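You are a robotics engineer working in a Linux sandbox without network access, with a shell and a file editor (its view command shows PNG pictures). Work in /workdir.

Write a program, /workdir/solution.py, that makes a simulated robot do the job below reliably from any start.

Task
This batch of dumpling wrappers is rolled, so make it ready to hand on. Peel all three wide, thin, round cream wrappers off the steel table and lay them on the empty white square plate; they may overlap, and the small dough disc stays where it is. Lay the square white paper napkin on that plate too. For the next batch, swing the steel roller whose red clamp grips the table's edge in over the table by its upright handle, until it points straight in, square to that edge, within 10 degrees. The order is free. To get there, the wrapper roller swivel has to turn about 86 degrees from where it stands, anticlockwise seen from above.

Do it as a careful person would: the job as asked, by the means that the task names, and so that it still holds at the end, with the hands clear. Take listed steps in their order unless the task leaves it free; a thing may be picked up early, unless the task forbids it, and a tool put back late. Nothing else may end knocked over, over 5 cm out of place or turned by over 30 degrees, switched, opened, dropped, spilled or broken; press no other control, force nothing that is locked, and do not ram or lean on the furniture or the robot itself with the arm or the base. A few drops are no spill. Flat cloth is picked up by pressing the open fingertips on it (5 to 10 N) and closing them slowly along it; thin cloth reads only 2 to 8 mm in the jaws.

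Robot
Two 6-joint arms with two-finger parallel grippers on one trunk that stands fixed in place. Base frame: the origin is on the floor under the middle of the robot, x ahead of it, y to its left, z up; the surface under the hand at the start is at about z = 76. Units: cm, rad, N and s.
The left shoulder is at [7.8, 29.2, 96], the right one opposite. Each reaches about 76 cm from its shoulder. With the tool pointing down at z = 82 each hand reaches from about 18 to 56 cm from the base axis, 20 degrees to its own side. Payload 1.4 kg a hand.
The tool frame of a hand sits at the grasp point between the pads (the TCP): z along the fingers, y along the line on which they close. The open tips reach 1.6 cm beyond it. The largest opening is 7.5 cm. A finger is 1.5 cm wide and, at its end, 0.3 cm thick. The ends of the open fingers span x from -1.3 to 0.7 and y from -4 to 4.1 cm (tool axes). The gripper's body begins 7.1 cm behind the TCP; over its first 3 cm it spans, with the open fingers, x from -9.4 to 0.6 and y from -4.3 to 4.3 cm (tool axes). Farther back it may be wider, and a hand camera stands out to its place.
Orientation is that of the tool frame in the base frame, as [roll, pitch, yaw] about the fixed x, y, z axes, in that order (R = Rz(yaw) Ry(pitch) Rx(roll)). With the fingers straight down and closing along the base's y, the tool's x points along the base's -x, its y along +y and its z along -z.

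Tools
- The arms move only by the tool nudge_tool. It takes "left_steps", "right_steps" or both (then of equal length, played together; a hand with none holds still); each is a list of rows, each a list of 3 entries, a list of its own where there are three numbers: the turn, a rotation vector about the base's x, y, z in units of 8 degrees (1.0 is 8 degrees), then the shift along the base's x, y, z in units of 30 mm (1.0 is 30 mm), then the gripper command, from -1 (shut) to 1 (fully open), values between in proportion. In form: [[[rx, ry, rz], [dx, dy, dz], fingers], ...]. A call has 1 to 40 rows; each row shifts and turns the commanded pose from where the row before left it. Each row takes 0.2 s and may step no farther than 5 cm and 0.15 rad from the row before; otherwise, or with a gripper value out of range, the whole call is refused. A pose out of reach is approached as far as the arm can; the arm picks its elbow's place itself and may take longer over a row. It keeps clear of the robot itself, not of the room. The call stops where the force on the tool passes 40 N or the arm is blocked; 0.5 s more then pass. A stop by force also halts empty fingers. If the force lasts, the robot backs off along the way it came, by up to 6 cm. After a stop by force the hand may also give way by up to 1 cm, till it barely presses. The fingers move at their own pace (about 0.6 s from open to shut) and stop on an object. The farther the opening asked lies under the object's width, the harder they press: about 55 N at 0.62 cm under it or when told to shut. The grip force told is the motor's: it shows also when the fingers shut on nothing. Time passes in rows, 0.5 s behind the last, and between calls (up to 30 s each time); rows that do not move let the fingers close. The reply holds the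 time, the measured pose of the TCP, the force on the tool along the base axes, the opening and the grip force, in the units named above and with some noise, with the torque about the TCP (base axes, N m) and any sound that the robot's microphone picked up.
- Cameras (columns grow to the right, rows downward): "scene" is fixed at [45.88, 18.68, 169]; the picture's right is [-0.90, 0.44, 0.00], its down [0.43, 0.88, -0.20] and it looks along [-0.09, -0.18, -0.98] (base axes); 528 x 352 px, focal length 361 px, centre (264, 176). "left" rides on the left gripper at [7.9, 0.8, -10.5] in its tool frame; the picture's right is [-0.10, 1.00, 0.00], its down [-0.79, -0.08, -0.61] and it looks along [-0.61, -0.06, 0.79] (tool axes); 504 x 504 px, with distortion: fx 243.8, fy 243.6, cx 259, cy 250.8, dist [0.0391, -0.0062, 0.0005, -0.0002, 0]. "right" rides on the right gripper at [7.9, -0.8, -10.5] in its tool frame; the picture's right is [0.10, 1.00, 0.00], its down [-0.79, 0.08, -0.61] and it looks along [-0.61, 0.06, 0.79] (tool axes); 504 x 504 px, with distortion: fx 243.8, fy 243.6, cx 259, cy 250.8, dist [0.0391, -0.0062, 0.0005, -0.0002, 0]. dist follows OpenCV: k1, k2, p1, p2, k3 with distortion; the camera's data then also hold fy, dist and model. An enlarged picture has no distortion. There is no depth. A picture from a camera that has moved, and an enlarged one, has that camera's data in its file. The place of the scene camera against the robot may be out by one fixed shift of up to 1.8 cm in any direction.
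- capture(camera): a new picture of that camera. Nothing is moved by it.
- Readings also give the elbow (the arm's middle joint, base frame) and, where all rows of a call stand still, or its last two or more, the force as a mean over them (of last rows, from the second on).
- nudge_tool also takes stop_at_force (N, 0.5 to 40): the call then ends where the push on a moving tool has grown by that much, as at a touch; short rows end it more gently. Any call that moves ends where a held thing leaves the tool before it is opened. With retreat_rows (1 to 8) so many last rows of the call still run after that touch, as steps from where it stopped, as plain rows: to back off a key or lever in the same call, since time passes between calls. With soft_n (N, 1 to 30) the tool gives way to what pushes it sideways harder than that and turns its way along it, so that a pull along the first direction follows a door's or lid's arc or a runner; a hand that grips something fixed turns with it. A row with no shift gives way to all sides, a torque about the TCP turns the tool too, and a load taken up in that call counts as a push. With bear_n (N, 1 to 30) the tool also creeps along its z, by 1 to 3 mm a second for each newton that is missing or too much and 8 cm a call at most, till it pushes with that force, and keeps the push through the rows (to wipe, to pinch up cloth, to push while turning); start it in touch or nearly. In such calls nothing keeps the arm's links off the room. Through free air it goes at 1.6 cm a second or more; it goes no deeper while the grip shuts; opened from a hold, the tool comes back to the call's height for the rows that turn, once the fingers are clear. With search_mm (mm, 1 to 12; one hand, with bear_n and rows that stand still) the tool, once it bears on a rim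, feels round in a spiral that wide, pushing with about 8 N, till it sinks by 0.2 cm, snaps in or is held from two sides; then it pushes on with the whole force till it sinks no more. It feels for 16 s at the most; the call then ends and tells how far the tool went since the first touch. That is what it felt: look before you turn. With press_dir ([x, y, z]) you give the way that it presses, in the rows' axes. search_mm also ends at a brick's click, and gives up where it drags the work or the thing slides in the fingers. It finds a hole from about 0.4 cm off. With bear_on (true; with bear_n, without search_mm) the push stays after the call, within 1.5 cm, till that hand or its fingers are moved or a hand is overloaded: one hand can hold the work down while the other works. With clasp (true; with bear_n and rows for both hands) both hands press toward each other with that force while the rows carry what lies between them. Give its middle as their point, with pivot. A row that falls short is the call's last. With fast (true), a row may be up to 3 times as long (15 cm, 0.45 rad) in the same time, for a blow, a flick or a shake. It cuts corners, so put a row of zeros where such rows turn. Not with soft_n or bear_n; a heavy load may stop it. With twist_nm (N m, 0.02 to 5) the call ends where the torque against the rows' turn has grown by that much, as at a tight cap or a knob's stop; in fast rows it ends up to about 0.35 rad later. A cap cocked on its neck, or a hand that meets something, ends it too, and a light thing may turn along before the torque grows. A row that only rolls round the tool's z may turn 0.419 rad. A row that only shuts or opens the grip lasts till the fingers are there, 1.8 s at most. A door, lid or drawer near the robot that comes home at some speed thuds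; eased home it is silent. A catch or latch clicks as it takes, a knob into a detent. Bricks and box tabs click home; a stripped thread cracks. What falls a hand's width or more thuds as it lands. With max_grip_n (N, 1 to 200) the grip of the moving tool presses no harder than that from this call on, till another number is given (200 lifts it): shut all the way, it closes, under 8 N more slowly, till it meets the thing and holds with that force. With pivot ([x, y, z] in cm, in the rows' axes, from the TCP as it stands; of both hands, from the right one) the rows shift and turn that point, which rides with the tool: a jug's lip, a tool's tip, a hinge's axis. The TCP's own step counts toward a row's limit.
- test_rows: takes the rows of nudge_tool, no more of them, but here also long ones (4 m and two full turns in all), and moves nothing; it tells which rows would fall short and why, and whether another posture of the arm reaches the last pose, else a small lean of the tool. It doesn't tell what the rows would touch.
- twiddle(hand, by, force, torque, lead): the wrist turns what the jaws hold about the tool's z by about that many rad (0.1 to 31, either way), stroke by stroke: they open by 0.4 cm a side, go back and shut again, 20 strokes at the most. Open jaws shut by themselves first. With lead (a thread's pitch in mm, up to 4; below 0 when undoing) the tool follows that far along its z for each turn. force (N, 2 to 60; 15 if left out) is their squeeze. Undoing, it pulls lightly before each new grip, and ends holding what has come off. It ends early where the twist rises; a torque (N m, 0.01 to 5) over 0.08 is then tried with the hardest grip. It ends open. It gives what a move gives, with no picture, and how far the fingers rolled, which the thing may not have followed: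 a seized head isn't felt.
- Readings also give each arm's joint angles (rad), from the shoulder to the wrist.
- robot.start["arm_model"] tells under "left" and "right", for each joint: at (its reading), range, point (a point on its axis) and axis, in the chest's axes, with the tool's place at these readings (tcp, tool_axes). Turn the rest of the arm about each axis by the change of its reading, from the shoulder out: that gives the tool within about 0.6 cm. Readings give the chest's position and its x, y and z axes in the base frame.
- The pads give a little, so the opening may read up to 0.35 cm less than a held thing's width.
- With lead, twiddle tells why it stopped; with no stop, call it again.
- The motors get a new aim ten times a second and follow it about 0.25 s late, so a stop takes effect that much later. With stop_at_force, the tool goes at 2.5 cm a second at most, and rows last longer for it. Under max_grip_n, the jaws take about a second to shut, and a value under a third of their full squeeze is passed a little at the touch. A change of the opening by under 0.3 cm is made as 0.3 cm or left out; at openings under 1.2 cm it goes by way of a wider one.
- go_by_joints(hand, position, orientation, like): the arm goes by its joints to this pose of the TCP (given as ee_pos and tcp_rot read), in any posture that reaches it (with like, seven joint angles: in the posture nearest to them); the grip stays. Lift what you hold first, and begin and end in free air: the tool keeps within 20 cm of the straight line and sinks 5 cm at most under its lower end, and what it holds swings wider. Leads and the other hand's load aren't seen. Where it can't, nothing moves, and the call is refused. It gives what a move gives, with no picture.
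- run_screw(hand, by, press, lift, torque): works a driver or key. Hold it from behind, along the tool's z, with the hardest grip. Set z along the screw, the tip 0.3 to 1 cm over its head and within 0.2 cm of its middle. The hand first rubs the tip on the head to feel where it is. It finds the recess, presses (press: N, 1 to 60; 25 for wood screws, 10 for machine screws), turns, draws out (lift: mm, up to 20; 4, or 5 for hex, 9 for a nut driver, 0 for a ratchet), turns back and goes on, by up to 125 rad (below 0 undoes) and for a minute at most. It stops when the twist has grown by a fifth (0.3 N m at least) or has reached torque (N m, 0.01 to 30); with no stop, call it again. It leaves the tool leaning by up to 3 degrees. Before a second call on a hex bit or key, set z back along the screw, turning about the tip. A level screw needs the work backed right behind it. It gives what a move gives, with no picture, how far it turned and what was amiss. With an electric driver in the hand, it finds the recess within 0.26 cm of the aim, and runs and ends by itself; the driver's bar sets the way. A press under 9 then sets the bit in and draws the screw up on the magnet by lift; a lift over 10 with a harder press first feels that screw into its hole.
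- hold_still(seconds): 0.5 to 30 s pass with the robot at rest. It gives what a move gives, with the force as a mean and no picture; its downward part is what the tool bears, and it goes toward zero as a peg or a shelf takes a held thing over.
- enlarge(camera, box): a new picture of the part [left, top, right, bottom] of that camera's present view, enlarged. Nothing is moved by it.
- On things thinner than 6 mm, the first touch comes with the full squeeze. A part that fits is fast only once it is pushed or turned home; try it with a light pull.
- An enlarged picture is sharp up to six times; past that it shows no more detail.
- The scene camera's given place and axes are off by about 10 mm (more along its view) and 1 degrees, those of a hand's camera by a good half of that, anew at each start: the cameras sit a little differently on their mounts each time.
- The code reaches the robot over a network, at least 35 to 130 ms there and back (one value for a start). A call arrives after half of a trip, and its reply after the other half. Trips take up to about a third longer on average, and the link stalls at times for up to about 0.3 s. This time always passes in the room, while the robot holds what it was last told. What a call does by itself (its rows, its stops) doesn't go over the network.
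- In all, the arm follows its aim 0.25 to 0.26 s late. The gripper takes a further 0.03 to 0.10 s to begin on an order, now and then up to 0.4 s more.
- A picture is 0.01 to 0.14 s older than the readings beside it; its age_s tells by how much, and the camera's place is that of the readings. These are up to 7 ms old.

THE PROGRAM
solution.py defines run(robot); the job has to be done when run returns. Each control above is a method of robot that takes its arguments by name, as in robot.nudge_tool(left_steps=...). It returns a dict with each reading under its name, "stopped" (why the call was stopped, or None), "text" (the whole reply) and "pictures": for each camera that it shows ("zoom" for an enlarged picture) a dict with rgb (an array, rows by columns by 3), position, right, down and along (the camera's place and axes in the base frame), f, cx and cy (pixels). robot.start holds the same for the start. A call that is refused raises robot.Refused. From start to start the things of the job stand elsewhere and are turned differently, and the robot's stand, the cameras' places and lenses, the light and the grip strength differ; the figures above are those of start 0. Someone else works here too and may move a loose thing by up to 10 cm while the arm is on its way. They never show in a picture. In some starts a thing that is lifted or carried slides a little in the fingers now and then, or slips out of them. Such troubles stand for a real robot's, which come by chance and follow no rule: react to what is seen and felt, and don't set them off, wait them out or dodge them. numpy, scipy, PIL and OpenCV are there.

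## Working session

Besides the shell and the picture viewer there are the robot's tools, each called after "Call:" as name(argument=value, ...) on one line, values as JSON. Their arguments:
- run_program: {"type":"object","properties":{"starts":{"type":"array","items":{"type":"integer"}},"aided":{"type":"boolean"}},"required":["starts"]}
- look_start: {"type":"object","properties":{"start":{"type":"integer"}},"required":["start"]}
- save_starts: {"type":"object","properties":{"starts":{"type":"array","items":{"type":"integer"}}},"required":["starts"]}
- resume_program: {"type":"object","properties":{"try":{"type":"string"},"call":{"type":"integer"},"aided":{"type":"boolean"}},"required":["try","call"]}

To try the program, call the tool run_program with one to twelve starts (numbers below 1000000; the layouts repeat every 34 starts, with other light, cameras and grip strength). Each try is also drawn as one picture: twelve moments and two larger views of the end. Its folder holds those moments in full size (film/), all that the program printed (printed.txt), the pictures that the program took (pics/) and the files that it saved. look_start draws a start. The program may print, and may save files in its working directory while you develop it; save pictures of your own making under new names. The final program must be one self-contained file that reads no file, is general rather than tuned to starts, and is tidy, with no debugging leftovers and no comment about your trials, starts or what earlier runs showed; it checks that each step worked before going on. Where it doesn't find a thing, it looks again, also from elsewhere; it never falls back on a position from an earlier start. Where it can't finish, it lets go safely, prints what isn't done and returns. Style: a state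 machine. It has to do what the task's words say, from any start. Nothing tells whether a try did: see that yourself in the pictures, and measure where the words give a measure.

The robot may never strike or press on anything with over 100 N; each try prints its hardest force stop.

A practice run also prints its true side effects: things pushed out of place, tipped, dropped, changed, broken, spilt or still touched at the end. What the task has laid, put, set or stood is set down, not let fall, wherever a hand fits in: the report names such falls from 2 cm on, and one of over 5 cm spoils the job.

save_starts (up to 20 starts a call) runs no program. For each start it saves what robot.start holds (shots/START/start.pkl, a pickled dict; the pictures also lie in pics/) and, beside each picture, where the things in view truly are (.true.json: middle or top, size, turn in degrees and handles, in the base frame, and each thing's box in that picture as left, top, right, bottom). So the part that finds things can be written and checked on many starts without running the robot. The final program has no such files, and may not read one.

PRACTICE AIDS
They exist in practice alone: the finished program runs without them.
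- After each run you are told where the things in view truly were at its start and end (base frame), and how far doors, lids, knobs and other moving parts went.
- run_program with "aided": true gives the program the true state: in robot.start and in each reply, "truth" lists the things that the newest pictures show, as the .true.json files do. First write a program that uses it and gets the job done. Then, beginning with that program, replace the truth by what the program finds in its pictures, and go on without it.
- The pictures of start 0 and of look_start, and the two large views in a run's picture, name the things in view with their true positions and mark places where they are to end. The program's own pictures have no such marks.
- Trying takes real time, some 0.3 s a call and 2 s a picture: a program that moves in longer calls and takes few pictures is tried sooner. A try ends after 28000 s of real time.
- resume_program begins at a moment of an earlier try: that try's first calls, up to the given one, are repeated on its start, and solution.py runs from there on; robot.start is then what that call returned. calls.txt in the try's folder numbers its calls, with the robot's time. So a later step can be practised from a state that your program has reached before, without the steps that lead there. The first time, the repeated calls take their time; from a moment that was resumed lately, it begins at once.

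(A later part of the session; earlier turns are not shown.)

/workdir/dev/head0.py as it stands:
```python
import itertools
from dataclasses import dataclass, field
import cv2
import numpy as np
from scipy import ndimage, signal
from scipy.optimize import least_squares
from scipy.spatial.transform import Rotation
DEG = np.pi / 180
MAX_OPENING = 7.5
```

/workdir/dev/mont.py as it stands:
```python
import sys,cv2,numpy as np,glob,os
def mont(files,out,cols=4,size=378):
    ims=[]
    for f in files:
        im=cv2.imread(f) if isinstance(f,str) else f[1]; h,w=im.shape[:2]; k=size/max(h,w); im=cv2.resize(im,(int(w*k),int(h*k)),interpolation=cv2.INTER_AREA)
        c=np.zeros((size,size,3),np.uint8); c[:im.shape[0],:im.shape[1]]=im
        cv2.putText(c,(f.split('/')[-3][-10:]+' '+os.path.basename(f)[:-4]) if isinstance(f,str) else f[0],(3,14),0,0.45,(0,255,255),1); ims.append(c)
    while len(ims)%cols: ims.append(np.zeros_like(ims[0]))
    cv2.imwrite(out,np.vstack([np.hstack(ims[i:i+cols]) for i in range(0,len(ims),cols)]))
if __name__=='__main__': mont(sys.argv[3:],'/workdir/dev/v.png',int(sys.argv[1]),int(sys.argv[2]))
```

```bash
cd /workdir/runs; head -22 008_start12/out.txt | cut -c1-150; for s in 12 2 20 31; do echo "#### $s"; grep -E '====|r0|shut|RESULT|^lift' 008_start$s/out.txt | cut -c1-130 | sed 's/\[[^]]*\] tilt/ tilt/'; done
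```

```text
==== dumpling [42.  31.  76.1] w 6 F 8 off (0, 0) zf 78.4 Fl 3 drag (0, 0) tilt 2.0
pressed 9.4 [42.08 31.   77.7 ] tilt 2.3 roll -0.21 Fz 8.7 w 5.98 0.1
  level [[4.33, -0.24], [3.18, -0.16], [1.81, -0.16], [0.21, -0.23], [-1.18, -0.06], [-2.32, 0.25], [-2.9, 0.28]]
  r0 -1.21 base 0.00 new -1.21
level 17.9 [42.05 30.99 77.62] tilt 2.2 roll -1.52 Fz 8.0 w 5.98 0.1
  close 5.5 18.9 [42.03 30.94 77.62] tilt 2.2 roll -1.81 Fz 7.4 w 5.5 0.4
  close 5.0 19.9 [41.99 30.92 77.62] tilt 2.1 roll -1.81 Fz 7.6 w 4.9 0.2
  close 4.5 20.8 [41.97 30.9  77.61] tilt 2.0 roll -1.81 Fz 8.1 w 4.42 0.5
  close 4.0 21.8 [41.98 30.88 77.61] tilt 2.0 roll -1.69 Fz 8.7 w 3.93 0.6
  close 3.5 22.7 [41.98 30.86 77.61] tilt 2.0 roll -1.69 Fz 7.9 w 3.44 0.3
  close 3.0 23.7 [41.97 30.85 77.61] tilt 2.0 roll -1.69 Fz 7.9 w 2.86 1.1
  close 2.5 24.7 [41.96 30.84 77.63] tilt 2.0 roll -1.69 Fz 8.1 w 2.48 1.1
  close 2.0 25.6 [41.95 30.83 77.63] tilt 2.0 roll -1.69 Fz 8.3 w 1.89 1.0
  close 1.5 26.6 [41.93 30.84 77.63] tilt 1.9 roll -1.69 Fz 8.1 w 1.43 2.0
shut 27.9 [41.9  30.92 77.62] tilt 1.8 roll -1.81 Fz 7.8 w 0.0 45.1
lift 31.4 [41.62 30.88 83.45] tilt 1.1 roll -1.52 Fz -3.2 w 0.0 45.3
laid 37.7 [36.18 17.91 78.34] tilt 2.0 roll -1.24 Fz 1.4 w 0.0 45.4
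open 41.1 [36.25 17.93 78.44] tilt 1.9 roll -1.01 Fz 3.8 w 5.98 0.1
RESULT dumpling [ 5.9 13.6 -0.9] 1.0 76.1
==== dumpling [54.  31.  76.1] w 6 F 8 off (0, 0) zf 79 Fl 0 drag (0, 0) tilt 2.0
pressed 50.9 [53.86 31.01 77.66] tilt 1.7 roll -1.41 Fz 6.1 w 5.98 0.0
  level [[0.89, -0.15], [-0.38, -0.08], [-1.69, -0.09], [-2.5, 0.23]]
#### 12
==== dumpling [42.  31.  76.1] w 6 F 8 off (0, 0) zf 78.4 Fl 3 drag (0, 0) tilt 2.0
  r0 -1.21 base 0.00 new -1.21
shut 27.9  tilt 1.8 roll -1.81 Fz 7.8 w 0.0 45.1
lift 31.4  tilt 1.1 roll -1.52 Fz -3.2 w 0.0 45.3
RESULT dumpling [ 5.9 13.6 -0.9] 1.0 76.1
==== dumpling [54.  31.  76.1] w 6 F 8 off (0, 0) zf 79 Fl 0 drag (0, 0) tilt 2.0
  r0 -1.98 base -1.21 new -1.98
shut 61.8  tilt 1.3 roll -1.87 Fz 7.0 w 0.29 58.5
lift 65.3  tilt 2.8 roll -2.04 Fz -1.3 w 0.29 59.4
RESULT dumpling [0.5 0.3 0.5] 0.62 79.2
==== dumpling [60.  19.  76.1] w 5 F 8 off (0, 0) zf 78.4 Fl 3 drag (0, 0) tilt 16.0
  r0 -1.95 base -1.92 new -1.95
shut 93.2  tilt 14.2 roll -1.70 Fz 9.2 w 0.29 58.8
lift 97.2  tilt 15.4 roll -1.86 Fz -2.0 w 0.27 58.8
RESULT dumpling [0.7 0.9 0.3] 0.85 78.3
==== napkin [60.   2.  76.1] w 6 F 8 off (0, 0) zf 78.6 Fl 3 drag (0, 0) tilt 30.000000000000004
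  r0 -1.60 base -1.77 new -1.60
shut 128.3  tilt 30.8 roll -1.46 Fz 8.8 w 0.16 59.0
lift 132.7  tilt 30.2 roll -1.42 Fz -1.1 w 0.16 59.3
RESULT napkin [-1.3 -1.6  1. ] 0.56 81.6
#### 2
==== dumpling [52.  31.  76.1] w 6 F 8 off (0, 0) zf 78.4 Fl 3 drag (0, 0) tilt 2.0
  r0 -1.28 base 0.00 new -1.28
shut 29.8  tilt 1.5 roll -1.12 Fz 8.9 w 0.28 58.8
lift 33.4  tilt 0.8 roll -1.18 Fz -2.5 w 0.28 59.4
RESULT dumpling [0.5 0.2 0. ] 1.0 78.1
==== dumpling [64.  31.  76.1] w 5 F 8 off (0, 0) zf 79 Fl 0 drag (0, 0) tilt 22.0
  r0 1.17 base -1.20 new 1.17
shut 64.4  tilt 22.4 roll 2.04 Fz 9.4 w 0.28 58.6
lift 68.6  tilt 21.6 roll 1.36 Fz 0.2 w 0.28 59.0
RESULT dumpling [-0.8 -2.1  0.9] 0.56 79.9
==== dumpling [70.  19.  76.1] w 6.5 F 8 off (0, 0) zf 79.3 Fl 0 drag (0, 0) tilt 40.00000000000001
  r0 1.34 base 1.25 new 1.34
shut 106.7  tilt 42.9 roll 1.45 Fz 7.7 w 0.28 59.3
lift 111.3  tilt 38.8 roll 1.41 Fz -1.8 w 0.28 58.6
RESULT dumpling [-0.1  1.   0.5] 0.92 79.1
#### 20
==== dumpling [47.  26.  76.1] w 5 F 8 off (0, 0) zf 78.4 Fl 3 drag (0, 0) tilt 2.0
  r0 1.01 base 0.00 new 1.01
shut 28.2  tilt 2.1 roll 1.18 Fz 9.0 w 0.34 6.6
lift 31.8  tilt 1.0 roll 1.29 Fz -3.1 w 0.34 6.5
RESULT dumpling [0.2 0.6 0.1] 1.0 78.1
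==== dumpling [59.  26.  76.1] w 3 F 8 off (0, 2.2) zf 79 Fl 0 drag (0, -5) tilt 12.0
  r0 1.43 base 1.00 new 1.43
shut 64.8  tilt 11.9 roll 1.04 Fz 7.2 w 0.24 56.7
lift 69.4  tilt 13.5 roll 1.26 Fz -0.2 w 0.24 56.9
RESULT dumpling [-0.  -0.5  0.6] 0.73 79.4
==== dumpling [65.  14.  76.1] w 3 F 8 off (0, -2.2) zf 79 Fl 0 drag (0, 5) tilt 30.000000000000004
  r0 0.00 base 1.31 new 0.00
shut 99.8  tilt 30.8 roll 0.32 Fz 5.5 w 0.0 43.6
lift 104.2  tilt 33.5 roll 0.08 Fz 2.6 w 0.0 43.9
RESULT dumpling [-7.7  3.2  0.5] 0.76 79.0
==== napkin [65.  -3.  76.1] w 6 F 8 off (0, 0) zf 79.5 Fl 0 drag (0, 0) tilt 46.0
  r0 1.90 base -0.17 new 1.90
#### 31
==== dumpling [47.  36.  76.1] w 4 F 8 off (0, 1.8) zf 79 Fl 0 drag (0, -4) tilt 2.0
  r0 1.55 base 0.00 new 1.55
shut 29.8  tilt 1.6 roll 1.52 Fz 7.2 w 0.31 12.5
lift 34.1  tilt 1.1 roll 1.52 Fz -1.8 w 0.31 11.7
RESULT dumpling [0.4 0.2 0.1] 1.0 78.0
==== dumpling [59.  36.  76.1] w 7 F 8 off (0, 0) zf 79 Fl 0 drag (0, 0) tilt 12.0
  r0 2.63 base 1.53 new 2.63
shut 71.0  tilt 10.6 roll 3.92 Fz 10.2 w 0.37 11.6
lift 75.0  tilt 10.8 roll 3.35 Fz -1.8 w 0.37 11.4
RESULT dumpling [ 0.9 -0.1  0.6] 0.75 79.1
==== dumpling [65.  24.  76.1] w 4 F 8 off (0, 0) zf 78.4 Fl 3 drag (0, 0) tilt 26.0
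  r0 1.58 base 2.49 new 1.58
shut 106.0  tilt 27.0 roll 1.41 Fz 10.4 w 0.27 56.0
lift 110.5  tilt 26.0 roll 1.63 Fz -1.4 w 0.27 56.6
RESULT dumpling [-0.9 -1.3  0.3] 0.78 78.6
==== napkin [65.   7.  76.1] w 4 F 8 off (0, 0) zf 78.6 Fl 3 drag (0, 0) tilt 36.00000000000001
  r0 0.91 base 1.40 new 0.91
shut 145.2  tilt 40.0 roll 0.68 Fz 7.4 w 0.17 56.0
lift 149.9  tilt 31.6 roll 0.96 Fz -4.9 w 0.17 56.1
RESULT napkin [-0.7  0.   1. ] 0.63 81.7
```

View /workdir/runs/008_start20/film.png

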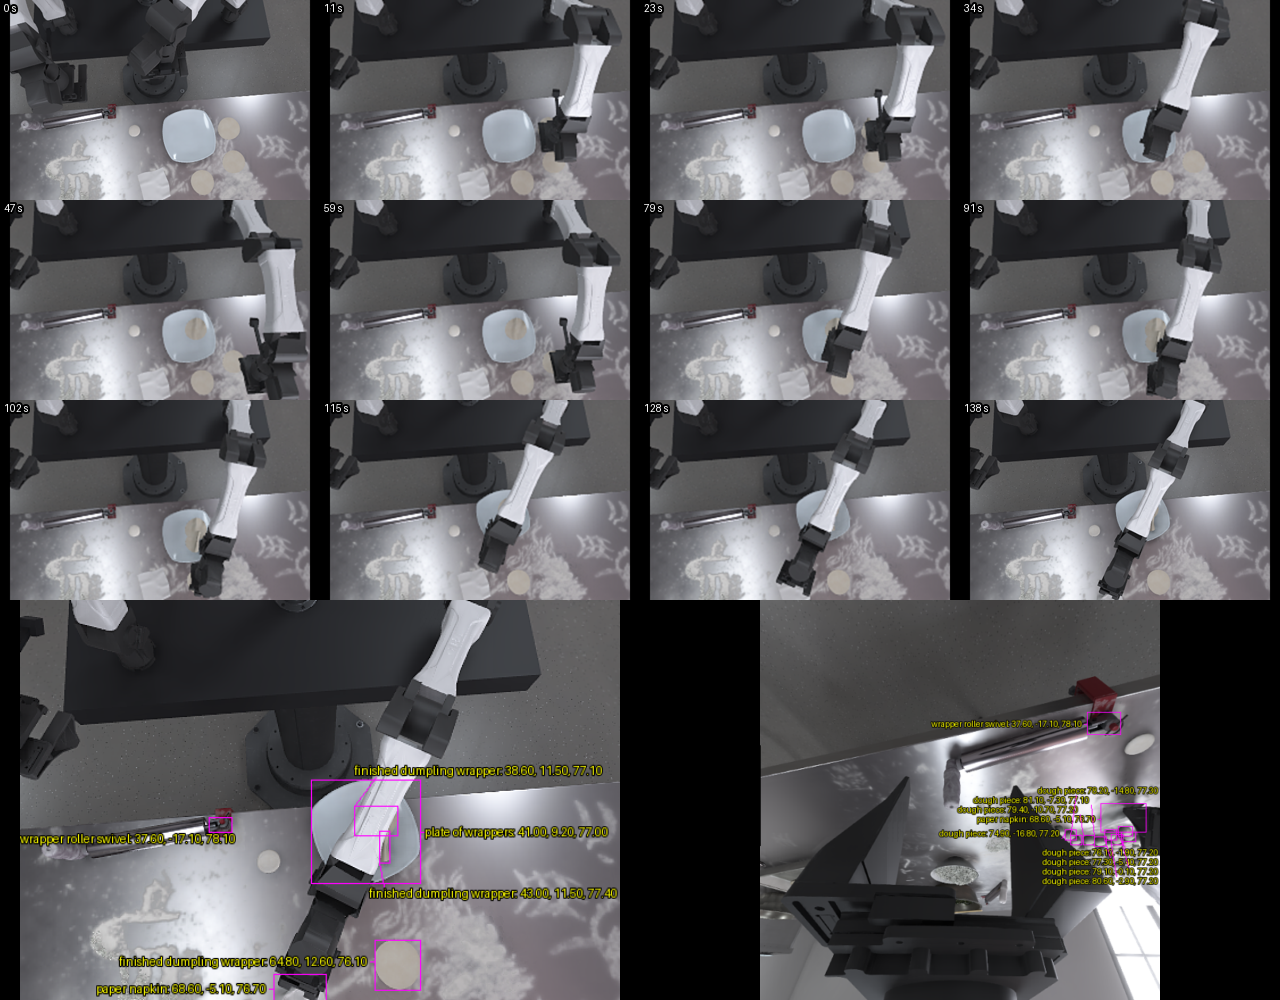

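```bash
cd /workdir/runs; tail -14 008_start20/out.txt | cut -c1-170; sed -n 62,95p 008_start20/calls.txt | tr '\n' ';'; python3 ../dev/mont.py 4 380 $(ls 008_start20/pics/*left.png | tail -8) 008_start20/film/$(ls 008_start20/film | sed -n 8p) 008_start20/film/$(ls 008_start20/film | sed -n 9p) 008_start20/film/$(ls 008_start20/film | sed -n 10p) 008_start20/film/$(ls 008_start20/film | sed -n 11p); ls 008_start20/film
```

```text
pressed 91.0 [64.3  12.15 76.01] tilt 28.7 roll 1.39 Fz 4.1 w 3.0 0.1
  level [[3.72, 0.14], [2.93, 0.14], [1.46, 0.14], [0.08, 0.14]]
  r0 0.00 base 1.31 new 0.00
level 96.9 [64.95 12.06 76.87] tilt 31.0 roll 0.27 Fz 4.9 w 2.98 0.0
shut 99.8 [65.13 12.14 76.86] tilt 30.8 roll 0.32 Fz 5.5 w 0.0 43.6
lift 104.2 [65.56 11.82 83.13] tilt 33.5 roll 0.08 Fz 2.6 w 0.0 43.9
laid 112.2 [50.01  6.03 80.15] tilt 6.9 roll -1.00 Fz 1.6 w 0.0 43.7
open 114.6 [50.    6.03 80.14] tilt 6.9 roll -1.00 Fz 1.0 w 2.98 0.1
RESULT dumpling [-7.7  3.2  0.5] 0.76 79.0
==== napkin [65.  -3.  76.1] w 6 F 8 off (0, 0) zf 79.5 Fl 0 drag (0, 0) tilt 46.0
pressed 127.9 [64.78 -2.66 75.8 ] tilt 44.3 roll 0.19 Fz 8.0 w 5.98 0.1
  level [[2.72, 0.03], [2.11, 0.17], [-0.06, 0.14], [-0.78, 0.21]]
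  r0 1.90 base -0.17 new 1.90
level 133.9 [68.12 -4.46 82.77] tilt 56.3 roll 2.57 Fz 15.1 w 5.98 0.1
62 91.8 s nudge_tool;63 92.8 s nudge_tool;64 93.8 s nudge_tool;65 94.9 s nudge_tool;66 95.9 s nudge_tool;67 96.9 s nudge_tool;68 97.0 s capture;69 98.7 s nudge_tool;70 99.8 s nudge_tool;71 99.9 s capture;72 102.2 s nudge_tool;73 104.2 s nudge_tool;74 104.3 s capture;75 106.8 s nudge_tool;76 108.0 s nudge_tool;77 112.2 s nudge_tool;78 112.3 s capture;79 114.6 s nudge_tool;80 114.7 s capture;81 117.5 s nudge_tool;82 117.6 s capture;83 120.2 s nudge_tool;84 121.3 s nudge_tool;85 122.3 s nudge_tool;86 123.8 s nudge_tool;87 127.9 s nudge_tool;88 128.7 s nudge_tool;89 129.8 s nudge_tool;90 130.9 s nudge_tool;91 131.9 s nudge_tool;92 132.9 s nudge_tool;93 133.9 s nudge_tool;94 134.1 s capture;95 137.8 s nudge_tool;00_0s.png
01_11s.png
02_23s.png
03_34s.png
04_47s.png
05_59s.png
06_79s.png
07_91s.png
08_102s.png
09_115s.png
10_128s.png
11_138s.png
```

View /workdir/dev/v.png

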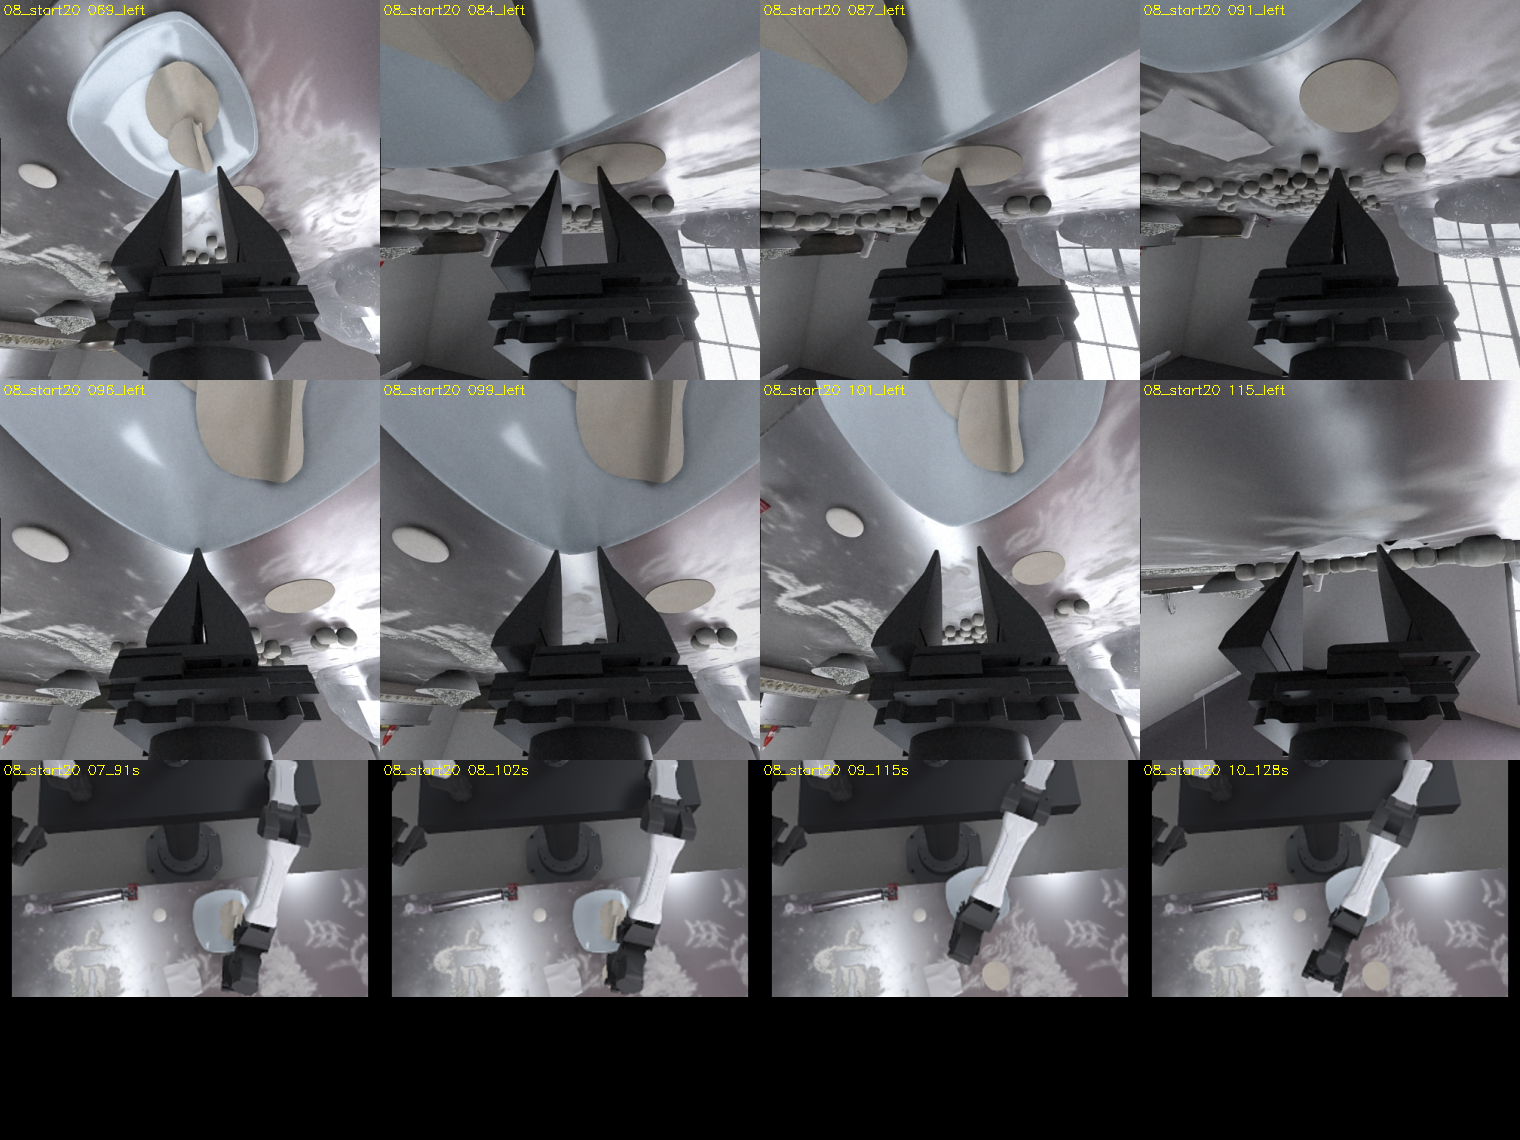

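```bash
cd /workdir/dev; cat > e7.py <<'EOF'
def say(*a): print(*a,file=open('out.txt','a'))
def run(robot):
    say({k:v for k,v in robot.start.items() if k not in('pictures','truth','arm_model')})
    r=robot.hold_still(seconds=0.5); say(r['text'])
    say([(t['name'],t['centre']) for t in robot.capture(camera='scene')['truth'] if 'plate' in t['name']])
    import pickle
    for i in range(8):
        r=robot.nudge_tool(left_steps=[[[-0.12,0.42,0],[-1.75/3,-0.1/3,0],-1]]); say(r['left_ee_pos'],r['left_tcp_rot'],r['left_force'],r['left_joint angles'],[k for k in r if not k.startswith(('left','right'))])
        say([(t['name'],t['centre']) for t in robot.capture(camera='scene')['truth'] if 'plate' in t['name']]); robot.capture(camera='left')
    r=robot.nudge_tool(left_steps=[[[0,0,0],[1.5,0,0.1],-1]]*5); say({k:v for k,v in r.items() if k not in('pictures','truth','arm_model')})
EOF
cat head0.py p_motion.py e7.py > ../solution.py
```

```text
(no output)
```

Call:
resume_program(try="runs/008_start20", call=74, aided=true)

```text
start 20: the program ran to its end; ended at 116 s after 27 calls; force stops 0; side effects: none; picture: runs/009_start20/film.png
truly, at the start (base frame, cm): finished dumpling wrapper middle [59.0, 26.0, 76.1], its own corners [[56.2, 28.9, 76.1], [56.2, 23.3, 76.1], [61.9, 23.0, 76.1], [61.8, 28.7, 76.1]], 100% lying open; plate of wrappers middle [48.4, 10.8, 77.0], turned 6.0 degrees; finished dumpling wrapper middle [47.0, 26.0, 76.1], its own corners [[44.1, 28.9, 76.1], [44.2, 23.2, 76.1], [50.0, 23.0, 76.1], [49.9, 28.9, 76.1]], 100% lying open; finished dumpling wrapper middle [65.0, 14.0, 76.1], its own corners [[62.2, 17.0, 76.1], [61.9, 11.1, 76.1], [68.1, 11.5, 76.1], [68.0, 16.8, 76.1]], 100% lying open; paper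 napkin middle [65.0, -3.0, 76.1], its own corners [[58.9, 0.5, 76.0], [60.9, -8.7, 76.0], [70.5, -6.9, 76.0], [68.7, 2.4, 76.1]], 100% lying open; wrapper roller swivel middle [37.6, -17.1, 78.1], turned to 0.0 degrees (shut 0.0, open 360.0); wrapper roller middle [39.0, -30.6, 78.0], turned to 0.0 degrees (shut 0.0, open 360.0); wrapper roller handle middle [40.8, -43.0, 81.7], turned to -0.0 degrees (shut 0.0, open 30.0); dough disc middle [45.0, -9.0, 76.5]
truly, at the end (base frame, cm): finished dumpling wrapper middle [50.7, 12.6, 77.6], its own corners [[48.8, 14.4, 77.2], [47.3, 12.5, 77.3], [52.0, 9.5, 76.9], [54.1, 13.6, 77.2]], 73% lying open; plate of wrappers middle [48.4, 10.8, 77.0], turned 6.0 degrees; finished dumpling wrapper middle [46.3, 13.7, 77.1], its own corners [[44.0, 16.8, 77.7], [43.0, 11.8, 77.0], [48.5, 10.2, 76.9], [49.6, 15.9, 77.0]], 100% lying open; finished dumpling wrapper middle [64.8, 12.6, 76.1], its own corners [[62.1, 15.7, 76.1], [61.7, 9.8, 76.1], [67.9, 10.1, 76.1], [67.9, 15.4, 76.1]], 100% lying open; paper napkin middle [65.0, -3.0, 76.1], its own corners [[58.9, 0.5, 76.0], [60.9, -8.7, 76.0], [70.5, -6.9, 76.0], [68.7, 2.4, 76.1]], 100% lying open; wrapper roller swivel middle [37.6, -17.1, 78.1], turned to 0.0 degrees (shut 0.0, open 360.0); dough piece middle [72.9, 4.9, 77.2]; dough piece middle [77.0, 15.8, 77.1]; dough disc middle [45.0, -9.0, 76.5]; wrapper roller handle middle [40.8, -43.0, 81.7], turned to -0.0 degrees (shut 0.0, open 30.0); dough piece middle [78.2, 4.6, 77.2]; dough piece middle [76.1, -1.9, 77.2]; dough piece middle [78.3, 18.7, 77.2]; dough piece middle [80.3, 7.1, 77.3]; dough piece middle [80.0, 15.0, 77.2]; wrapper roller middle [39.0, -30.6, 78.0], turned to 0.0 degrees (shut 0.0, open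 360.0)
truly, parts that move: wrapper roller swivel turns from 0 (shut) to 360 (open) degrees: 0 at the start, 0 to 0 on the way, 0 at the end; wrapper roller turns from 0 (shut) to 360 (open) degrees: 0 at the start, 0 to 0 on the way, 0 at the end; wrapper roller handle turns from 0 (shut) to 30 (open) degrees: -0 at the start, -0 to -0 on the way, -0 at the end
```

```bash
cd /workdir/runs; cat 009_start20/out.txt | cut -c1-1100;  grep -E "pressed|level |lift|laid" 008_start20/out.txt | cut -c1-150 | head -12
```

```text
{'stopped': None, 'text': 'taken', 't': 104.3, 'left_ee_pos': [65.66, 11.82, 83.61], 'left_tcp_rot': [3.14, 0.592, 2.864], 'left_force': [-4.9, 1.1, 3.4], 'left_moment': [0.01, -0.1, -0.01], 'left_grip_width': 0.0, 'left_grasp_force': 43.9, 'left_joint angles': [0.298, 1.346, 0.0, 0.302, 0.902, 1.585, 0.017], 'left_elbow': [32.52, 21.89, 101.9], 'right_ee_pos': [26.62, -37.37, 99.81], 'right_tcp_rot': [-3.136, 0.168, 2.789], 'right_force': [0.9, -0.1, 0.4], 'right_moment': [0.01, 0.02, -0.02], 'right_grip_width': 7.49, 'right_grasp_force': 0.0, 'right_joint angles': [-0.34, -0.187, 0.0, 1.906, 1.255, 1.578, 0.01], 'right_elbow': [3.28, -29.02, 121.89], 'chest position': [-0.01, -0.02, 96.01], 'chest axes': [[1.0, 0.0, 0.0], [0.0, 1.0, 0.0], [0.0, 0.0, 1.0]], 'taken': ''}
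t: 105.4
left_ee_pos: [65.46, 11.88, 83.42]
left_tcp_rot: [3.14, 0.583, 2.864]
left_force: [-4.4, 1.2, 1.4]
left_mean force: [-5.27, 1.61, 1.46]
left_moment: [0.01, -0.06, 0.0]
left_grip_width: 0.0
left_grasp_force: 43.5
left_joint angles: [0.298, 1.349, 0.0, 0.3, 0.911, 1.583, 0.017]
left_elbow: [32.5, 21.82, 101.81]
right_ee_pos: [26.62, -37.37, 99.81]
right_tcp_rot: [-3.136, 0.168, 2.789]
right_force: [0.4, -0.3, -0.4]
right_mean force: [1.24, 0.3, 0.39]
right_moment: [-0.01, 0.04, -0.04]
right_grip_width: 7.49
right_grasp_force: 0.0
right_joint angles: [-0.34, -0.187, 0.0, 1.906, 1.255, 1.578, 0.01]
right_elbow: [3.28, -29.02, 121.89]
chest position: [-0.01, -0.02, 96.01]
chest axes: [[1.0, 0.0, 0.0], [0.0, 1.0, 0.0], [0.0, 0.0, 1.0]]
[('plate of wrappers', [48.4, 10.8, 77.0])]
[63.59, 12.0, 82.55] [-3.11, 0.522, 2.881] [-13.1, 3.1, -0.6] [0.297, 1.236, 0.0, 0.539, 0.843, 1.559, 0.031] ['stopped', 'text', 't', 'chest position', 'chest axes', 'truth', 'pictures']
[('plate of wrappers', [48.4, 10.8, 77.0])]
[62.37, 11.7, 83.2] [-3.081, 0.492, 2.892] [4.3, -1.0, -0.9] [0.3, 1.189, 0.0, 0.599, 0.859, 1.534, 0.044] ['stopped', 'text', 't', 'chest position', 'chest axes', 'truth', 'pictures']
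[('plate of wrappers', [48.4, 10.8, 77.0])]
[59.65, 11.8, 82.14] [-3.044, 0.398, 2.909] [-13.9, 4.4, -1.6] [0.302, 1.147, 0.0, 0.7, 0.89, 1.499, 0.063] ['stopped', 'text', 't', 'chest position', 'chest axes', 'truth', 'pictures']
[('plate of wrappers', [48.4, 10.8, 77.0])]
[58.21, 11.68, 81.55] [-3.012, 0.353, 2.922] [3.3, -0.9, -1.8] [0.302, 1.122, 0.0, 0.77, 0.888, 1.47, 0.077] ['stopped', 'text', 't', 'chest position', 'chest axes', 'truth', 'pictures']
[('plate of wrappers', [48.4, 10.8, 77.0])]
[56.44, 11.62, 81.71] [-2.983, 0.298, 2.931] [6.3, -1.3, -1.6] [0.302, 1.089, 0.0, 0.822, 0.92, 1.44, 0.087] ['stopped', 'text', 't', 'chest position', 'chest axes', 'truth', 'pictures']
[('plate of wrappers', [48.4, 10.8, 77.0])]
[54.62, 11.52, 81.74] [-2.955, 0.243, 2.939] [13.9, -2.7, -0.2] [0.304, 1.058, 0.0, 0.876, 0.946, 1.408, 0.098] ['stopped', 'text', 't', 'chest position', 'chest axes', 'truth', 'pictures']
[('plate of wrappers', [48.4, 10.8, 77.0])]
[52.96, 11.46, 81.8] [-2.927, 0.19, 2.944] [7.7, -0.9, -0.2] [0.304, 1.037, 0.0, 0.92, 0.976, 1.377, 0.105] ['stopped', 'text', 't', 'chest position', 'chest axes', 'truth', 'pictures']
[('plate of wrappers', [48.4, 10.8, 77.0])]
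[51.11, 11.42, 81.93] [-2.899, 0.129, 2.955] [-0.9, 0.4, -1.0] [0.304, 1.012, 0.0, 0.965, 1.007, 1.344, 0.119] ['stopped', 'text', 't', 'chest position', 'chest axes', 'truth', 'pictures']
[('plate of wrappers', [48.4, 10.8, 77.0])]
{'stopped': None, 'text': "t: 115.6\nleft_ee_pos: [54.21, 11.17, 82.73]\nleft_tcp_rot: [-2.899, 0.121, 2.958]\nleft_force: [-1.2, -0.2, 1.4]\nleft_moment: [0.06, 0.04, 0.1]\nleft_grip_width: 0.0\nleft_grasp_force: 43.6\nleft_joint angles: [0.29, 1.337, 0.0, 0.297, 1.363, 1.342, 0.108]\nleft_elbow: [32.52, 22.09, 102.09]\nleft hand out of reach, approached as far as the arm can: row 1 (row 1: the arm can't take that pose from this posture; short by 1.0 cm and 0.0 rad)\nright_ee_pos: [26.62, -37.38, 99.81]\nright_tcp_rot: [-3.136, 0.168, 2.789]\nright_force: [-0.1, 0.3, 0.1]\nright_moment: [-0.01, 0.02, -0.01]\nright_grip_width: 7.49\nright_grasp_force: 0.1\nright_joint angles: [-0.342, -0.187, 0.0, 1.906, 1.255, 1.578, 0.01]\nright_elbow: [3.28, -29.02, 121.89]\nleft joints allow a turn about the tool's z of: [2.094, -1.92]\nchest position: [-0.01, -0.02, 96.01]\nchest axes: [[1.0, 0.0, 0.0], [0.0, 1.0, 0.0], [0.0, 0.0, 1.0]]", 't': 115.6, 'left_ee_pos': [54.21, 11.17, 82.73], 'left_tcp_rot': [-2.899, 0.121, 2.958], 'left_force': [-1.2, -0.2, 1.4], 'left_moment': [0.06, 0.04, 0.1], 'l
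pressed 9.7 [47.12 26.17 77.69] tilt 2.1 roll 0.26 Fz 8.5 w 4.99 0.2
  level [[4.61, -0.2], [3.47, -0.19], [1.98, -0.1], [1.01, 0.08], [0.03, 0.32], [-1.29, 0.35], [-2.61, 0.38]]
level 18.9 [47.09 26.08 77.65] tilt 2.1 roll 1.18 Fz 8.8 w 4.99 0.0
lift 31.8 [46.64 26.14 83.14] tilt 1.0 roll 1.29 Fz -3.1 w 0.34 6.5
laid 38.2 [46.23 13.24 78.42] tilt 2.2 roll 1.01 Fz 2.3 w 0.34 6.8
pressed 52.8 [58.26 27.08 77.51] tilt 11.5 roll 0.99 Fz 7.6 w 3.05 0.1
  level [[2.96, -0.12], [1.83, -0.06], [0.88, 0.14], [-0.31, 0.14]]
level 58.7 [58.24 27.01 77.52] tilt 11.4 roll 1.04 Fz 8.3 w 3.05 0.0
lift 69.4 [58.77 26.94 86.17] tilt 13.5 roll 1.26 Fz -0.2 w 0.24 56.9
laid 76.8 [50.94 13.97 79.81] tilt 2.8 roll 1.46 Fz 1.2 w 0.24 56.5
pressed 91.0 [64.3  12.15 76.01] tilt 28.7 roll 1.39 Fz 4.1 w 3.0 0.1
  level [[3.72, 0.14], [2.93, 0.14], [1.46, 0.14], [0.08, 0.14]]
```

```bash
cd /workdir/runs
python3 - <<'EOF'
import sys,glob,cv2; sys.path.insert(0,'/workdir/dev')
from mont import mont
fs=[]
for s,idx in ((12,(8,9,10,11,12)),(12,(14,15,16,17,18)),(2,(2,3,4,5,6)),(2,(8,9,10,11,12))):
    a=sorted(glob.glob(f'008_start{s}/pics/*left.png'))[1:]
    if s==12: a=a[1:]
    for i in idx:
        im=cv2.imread(a[i-1]); fs.append((f'{s} '+a[i-1][-12:-9],im[60:330,120:390]))
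mont(fs,'/workdir/dev/v.png',5,300)
EOF
```

```text
(no output)
```

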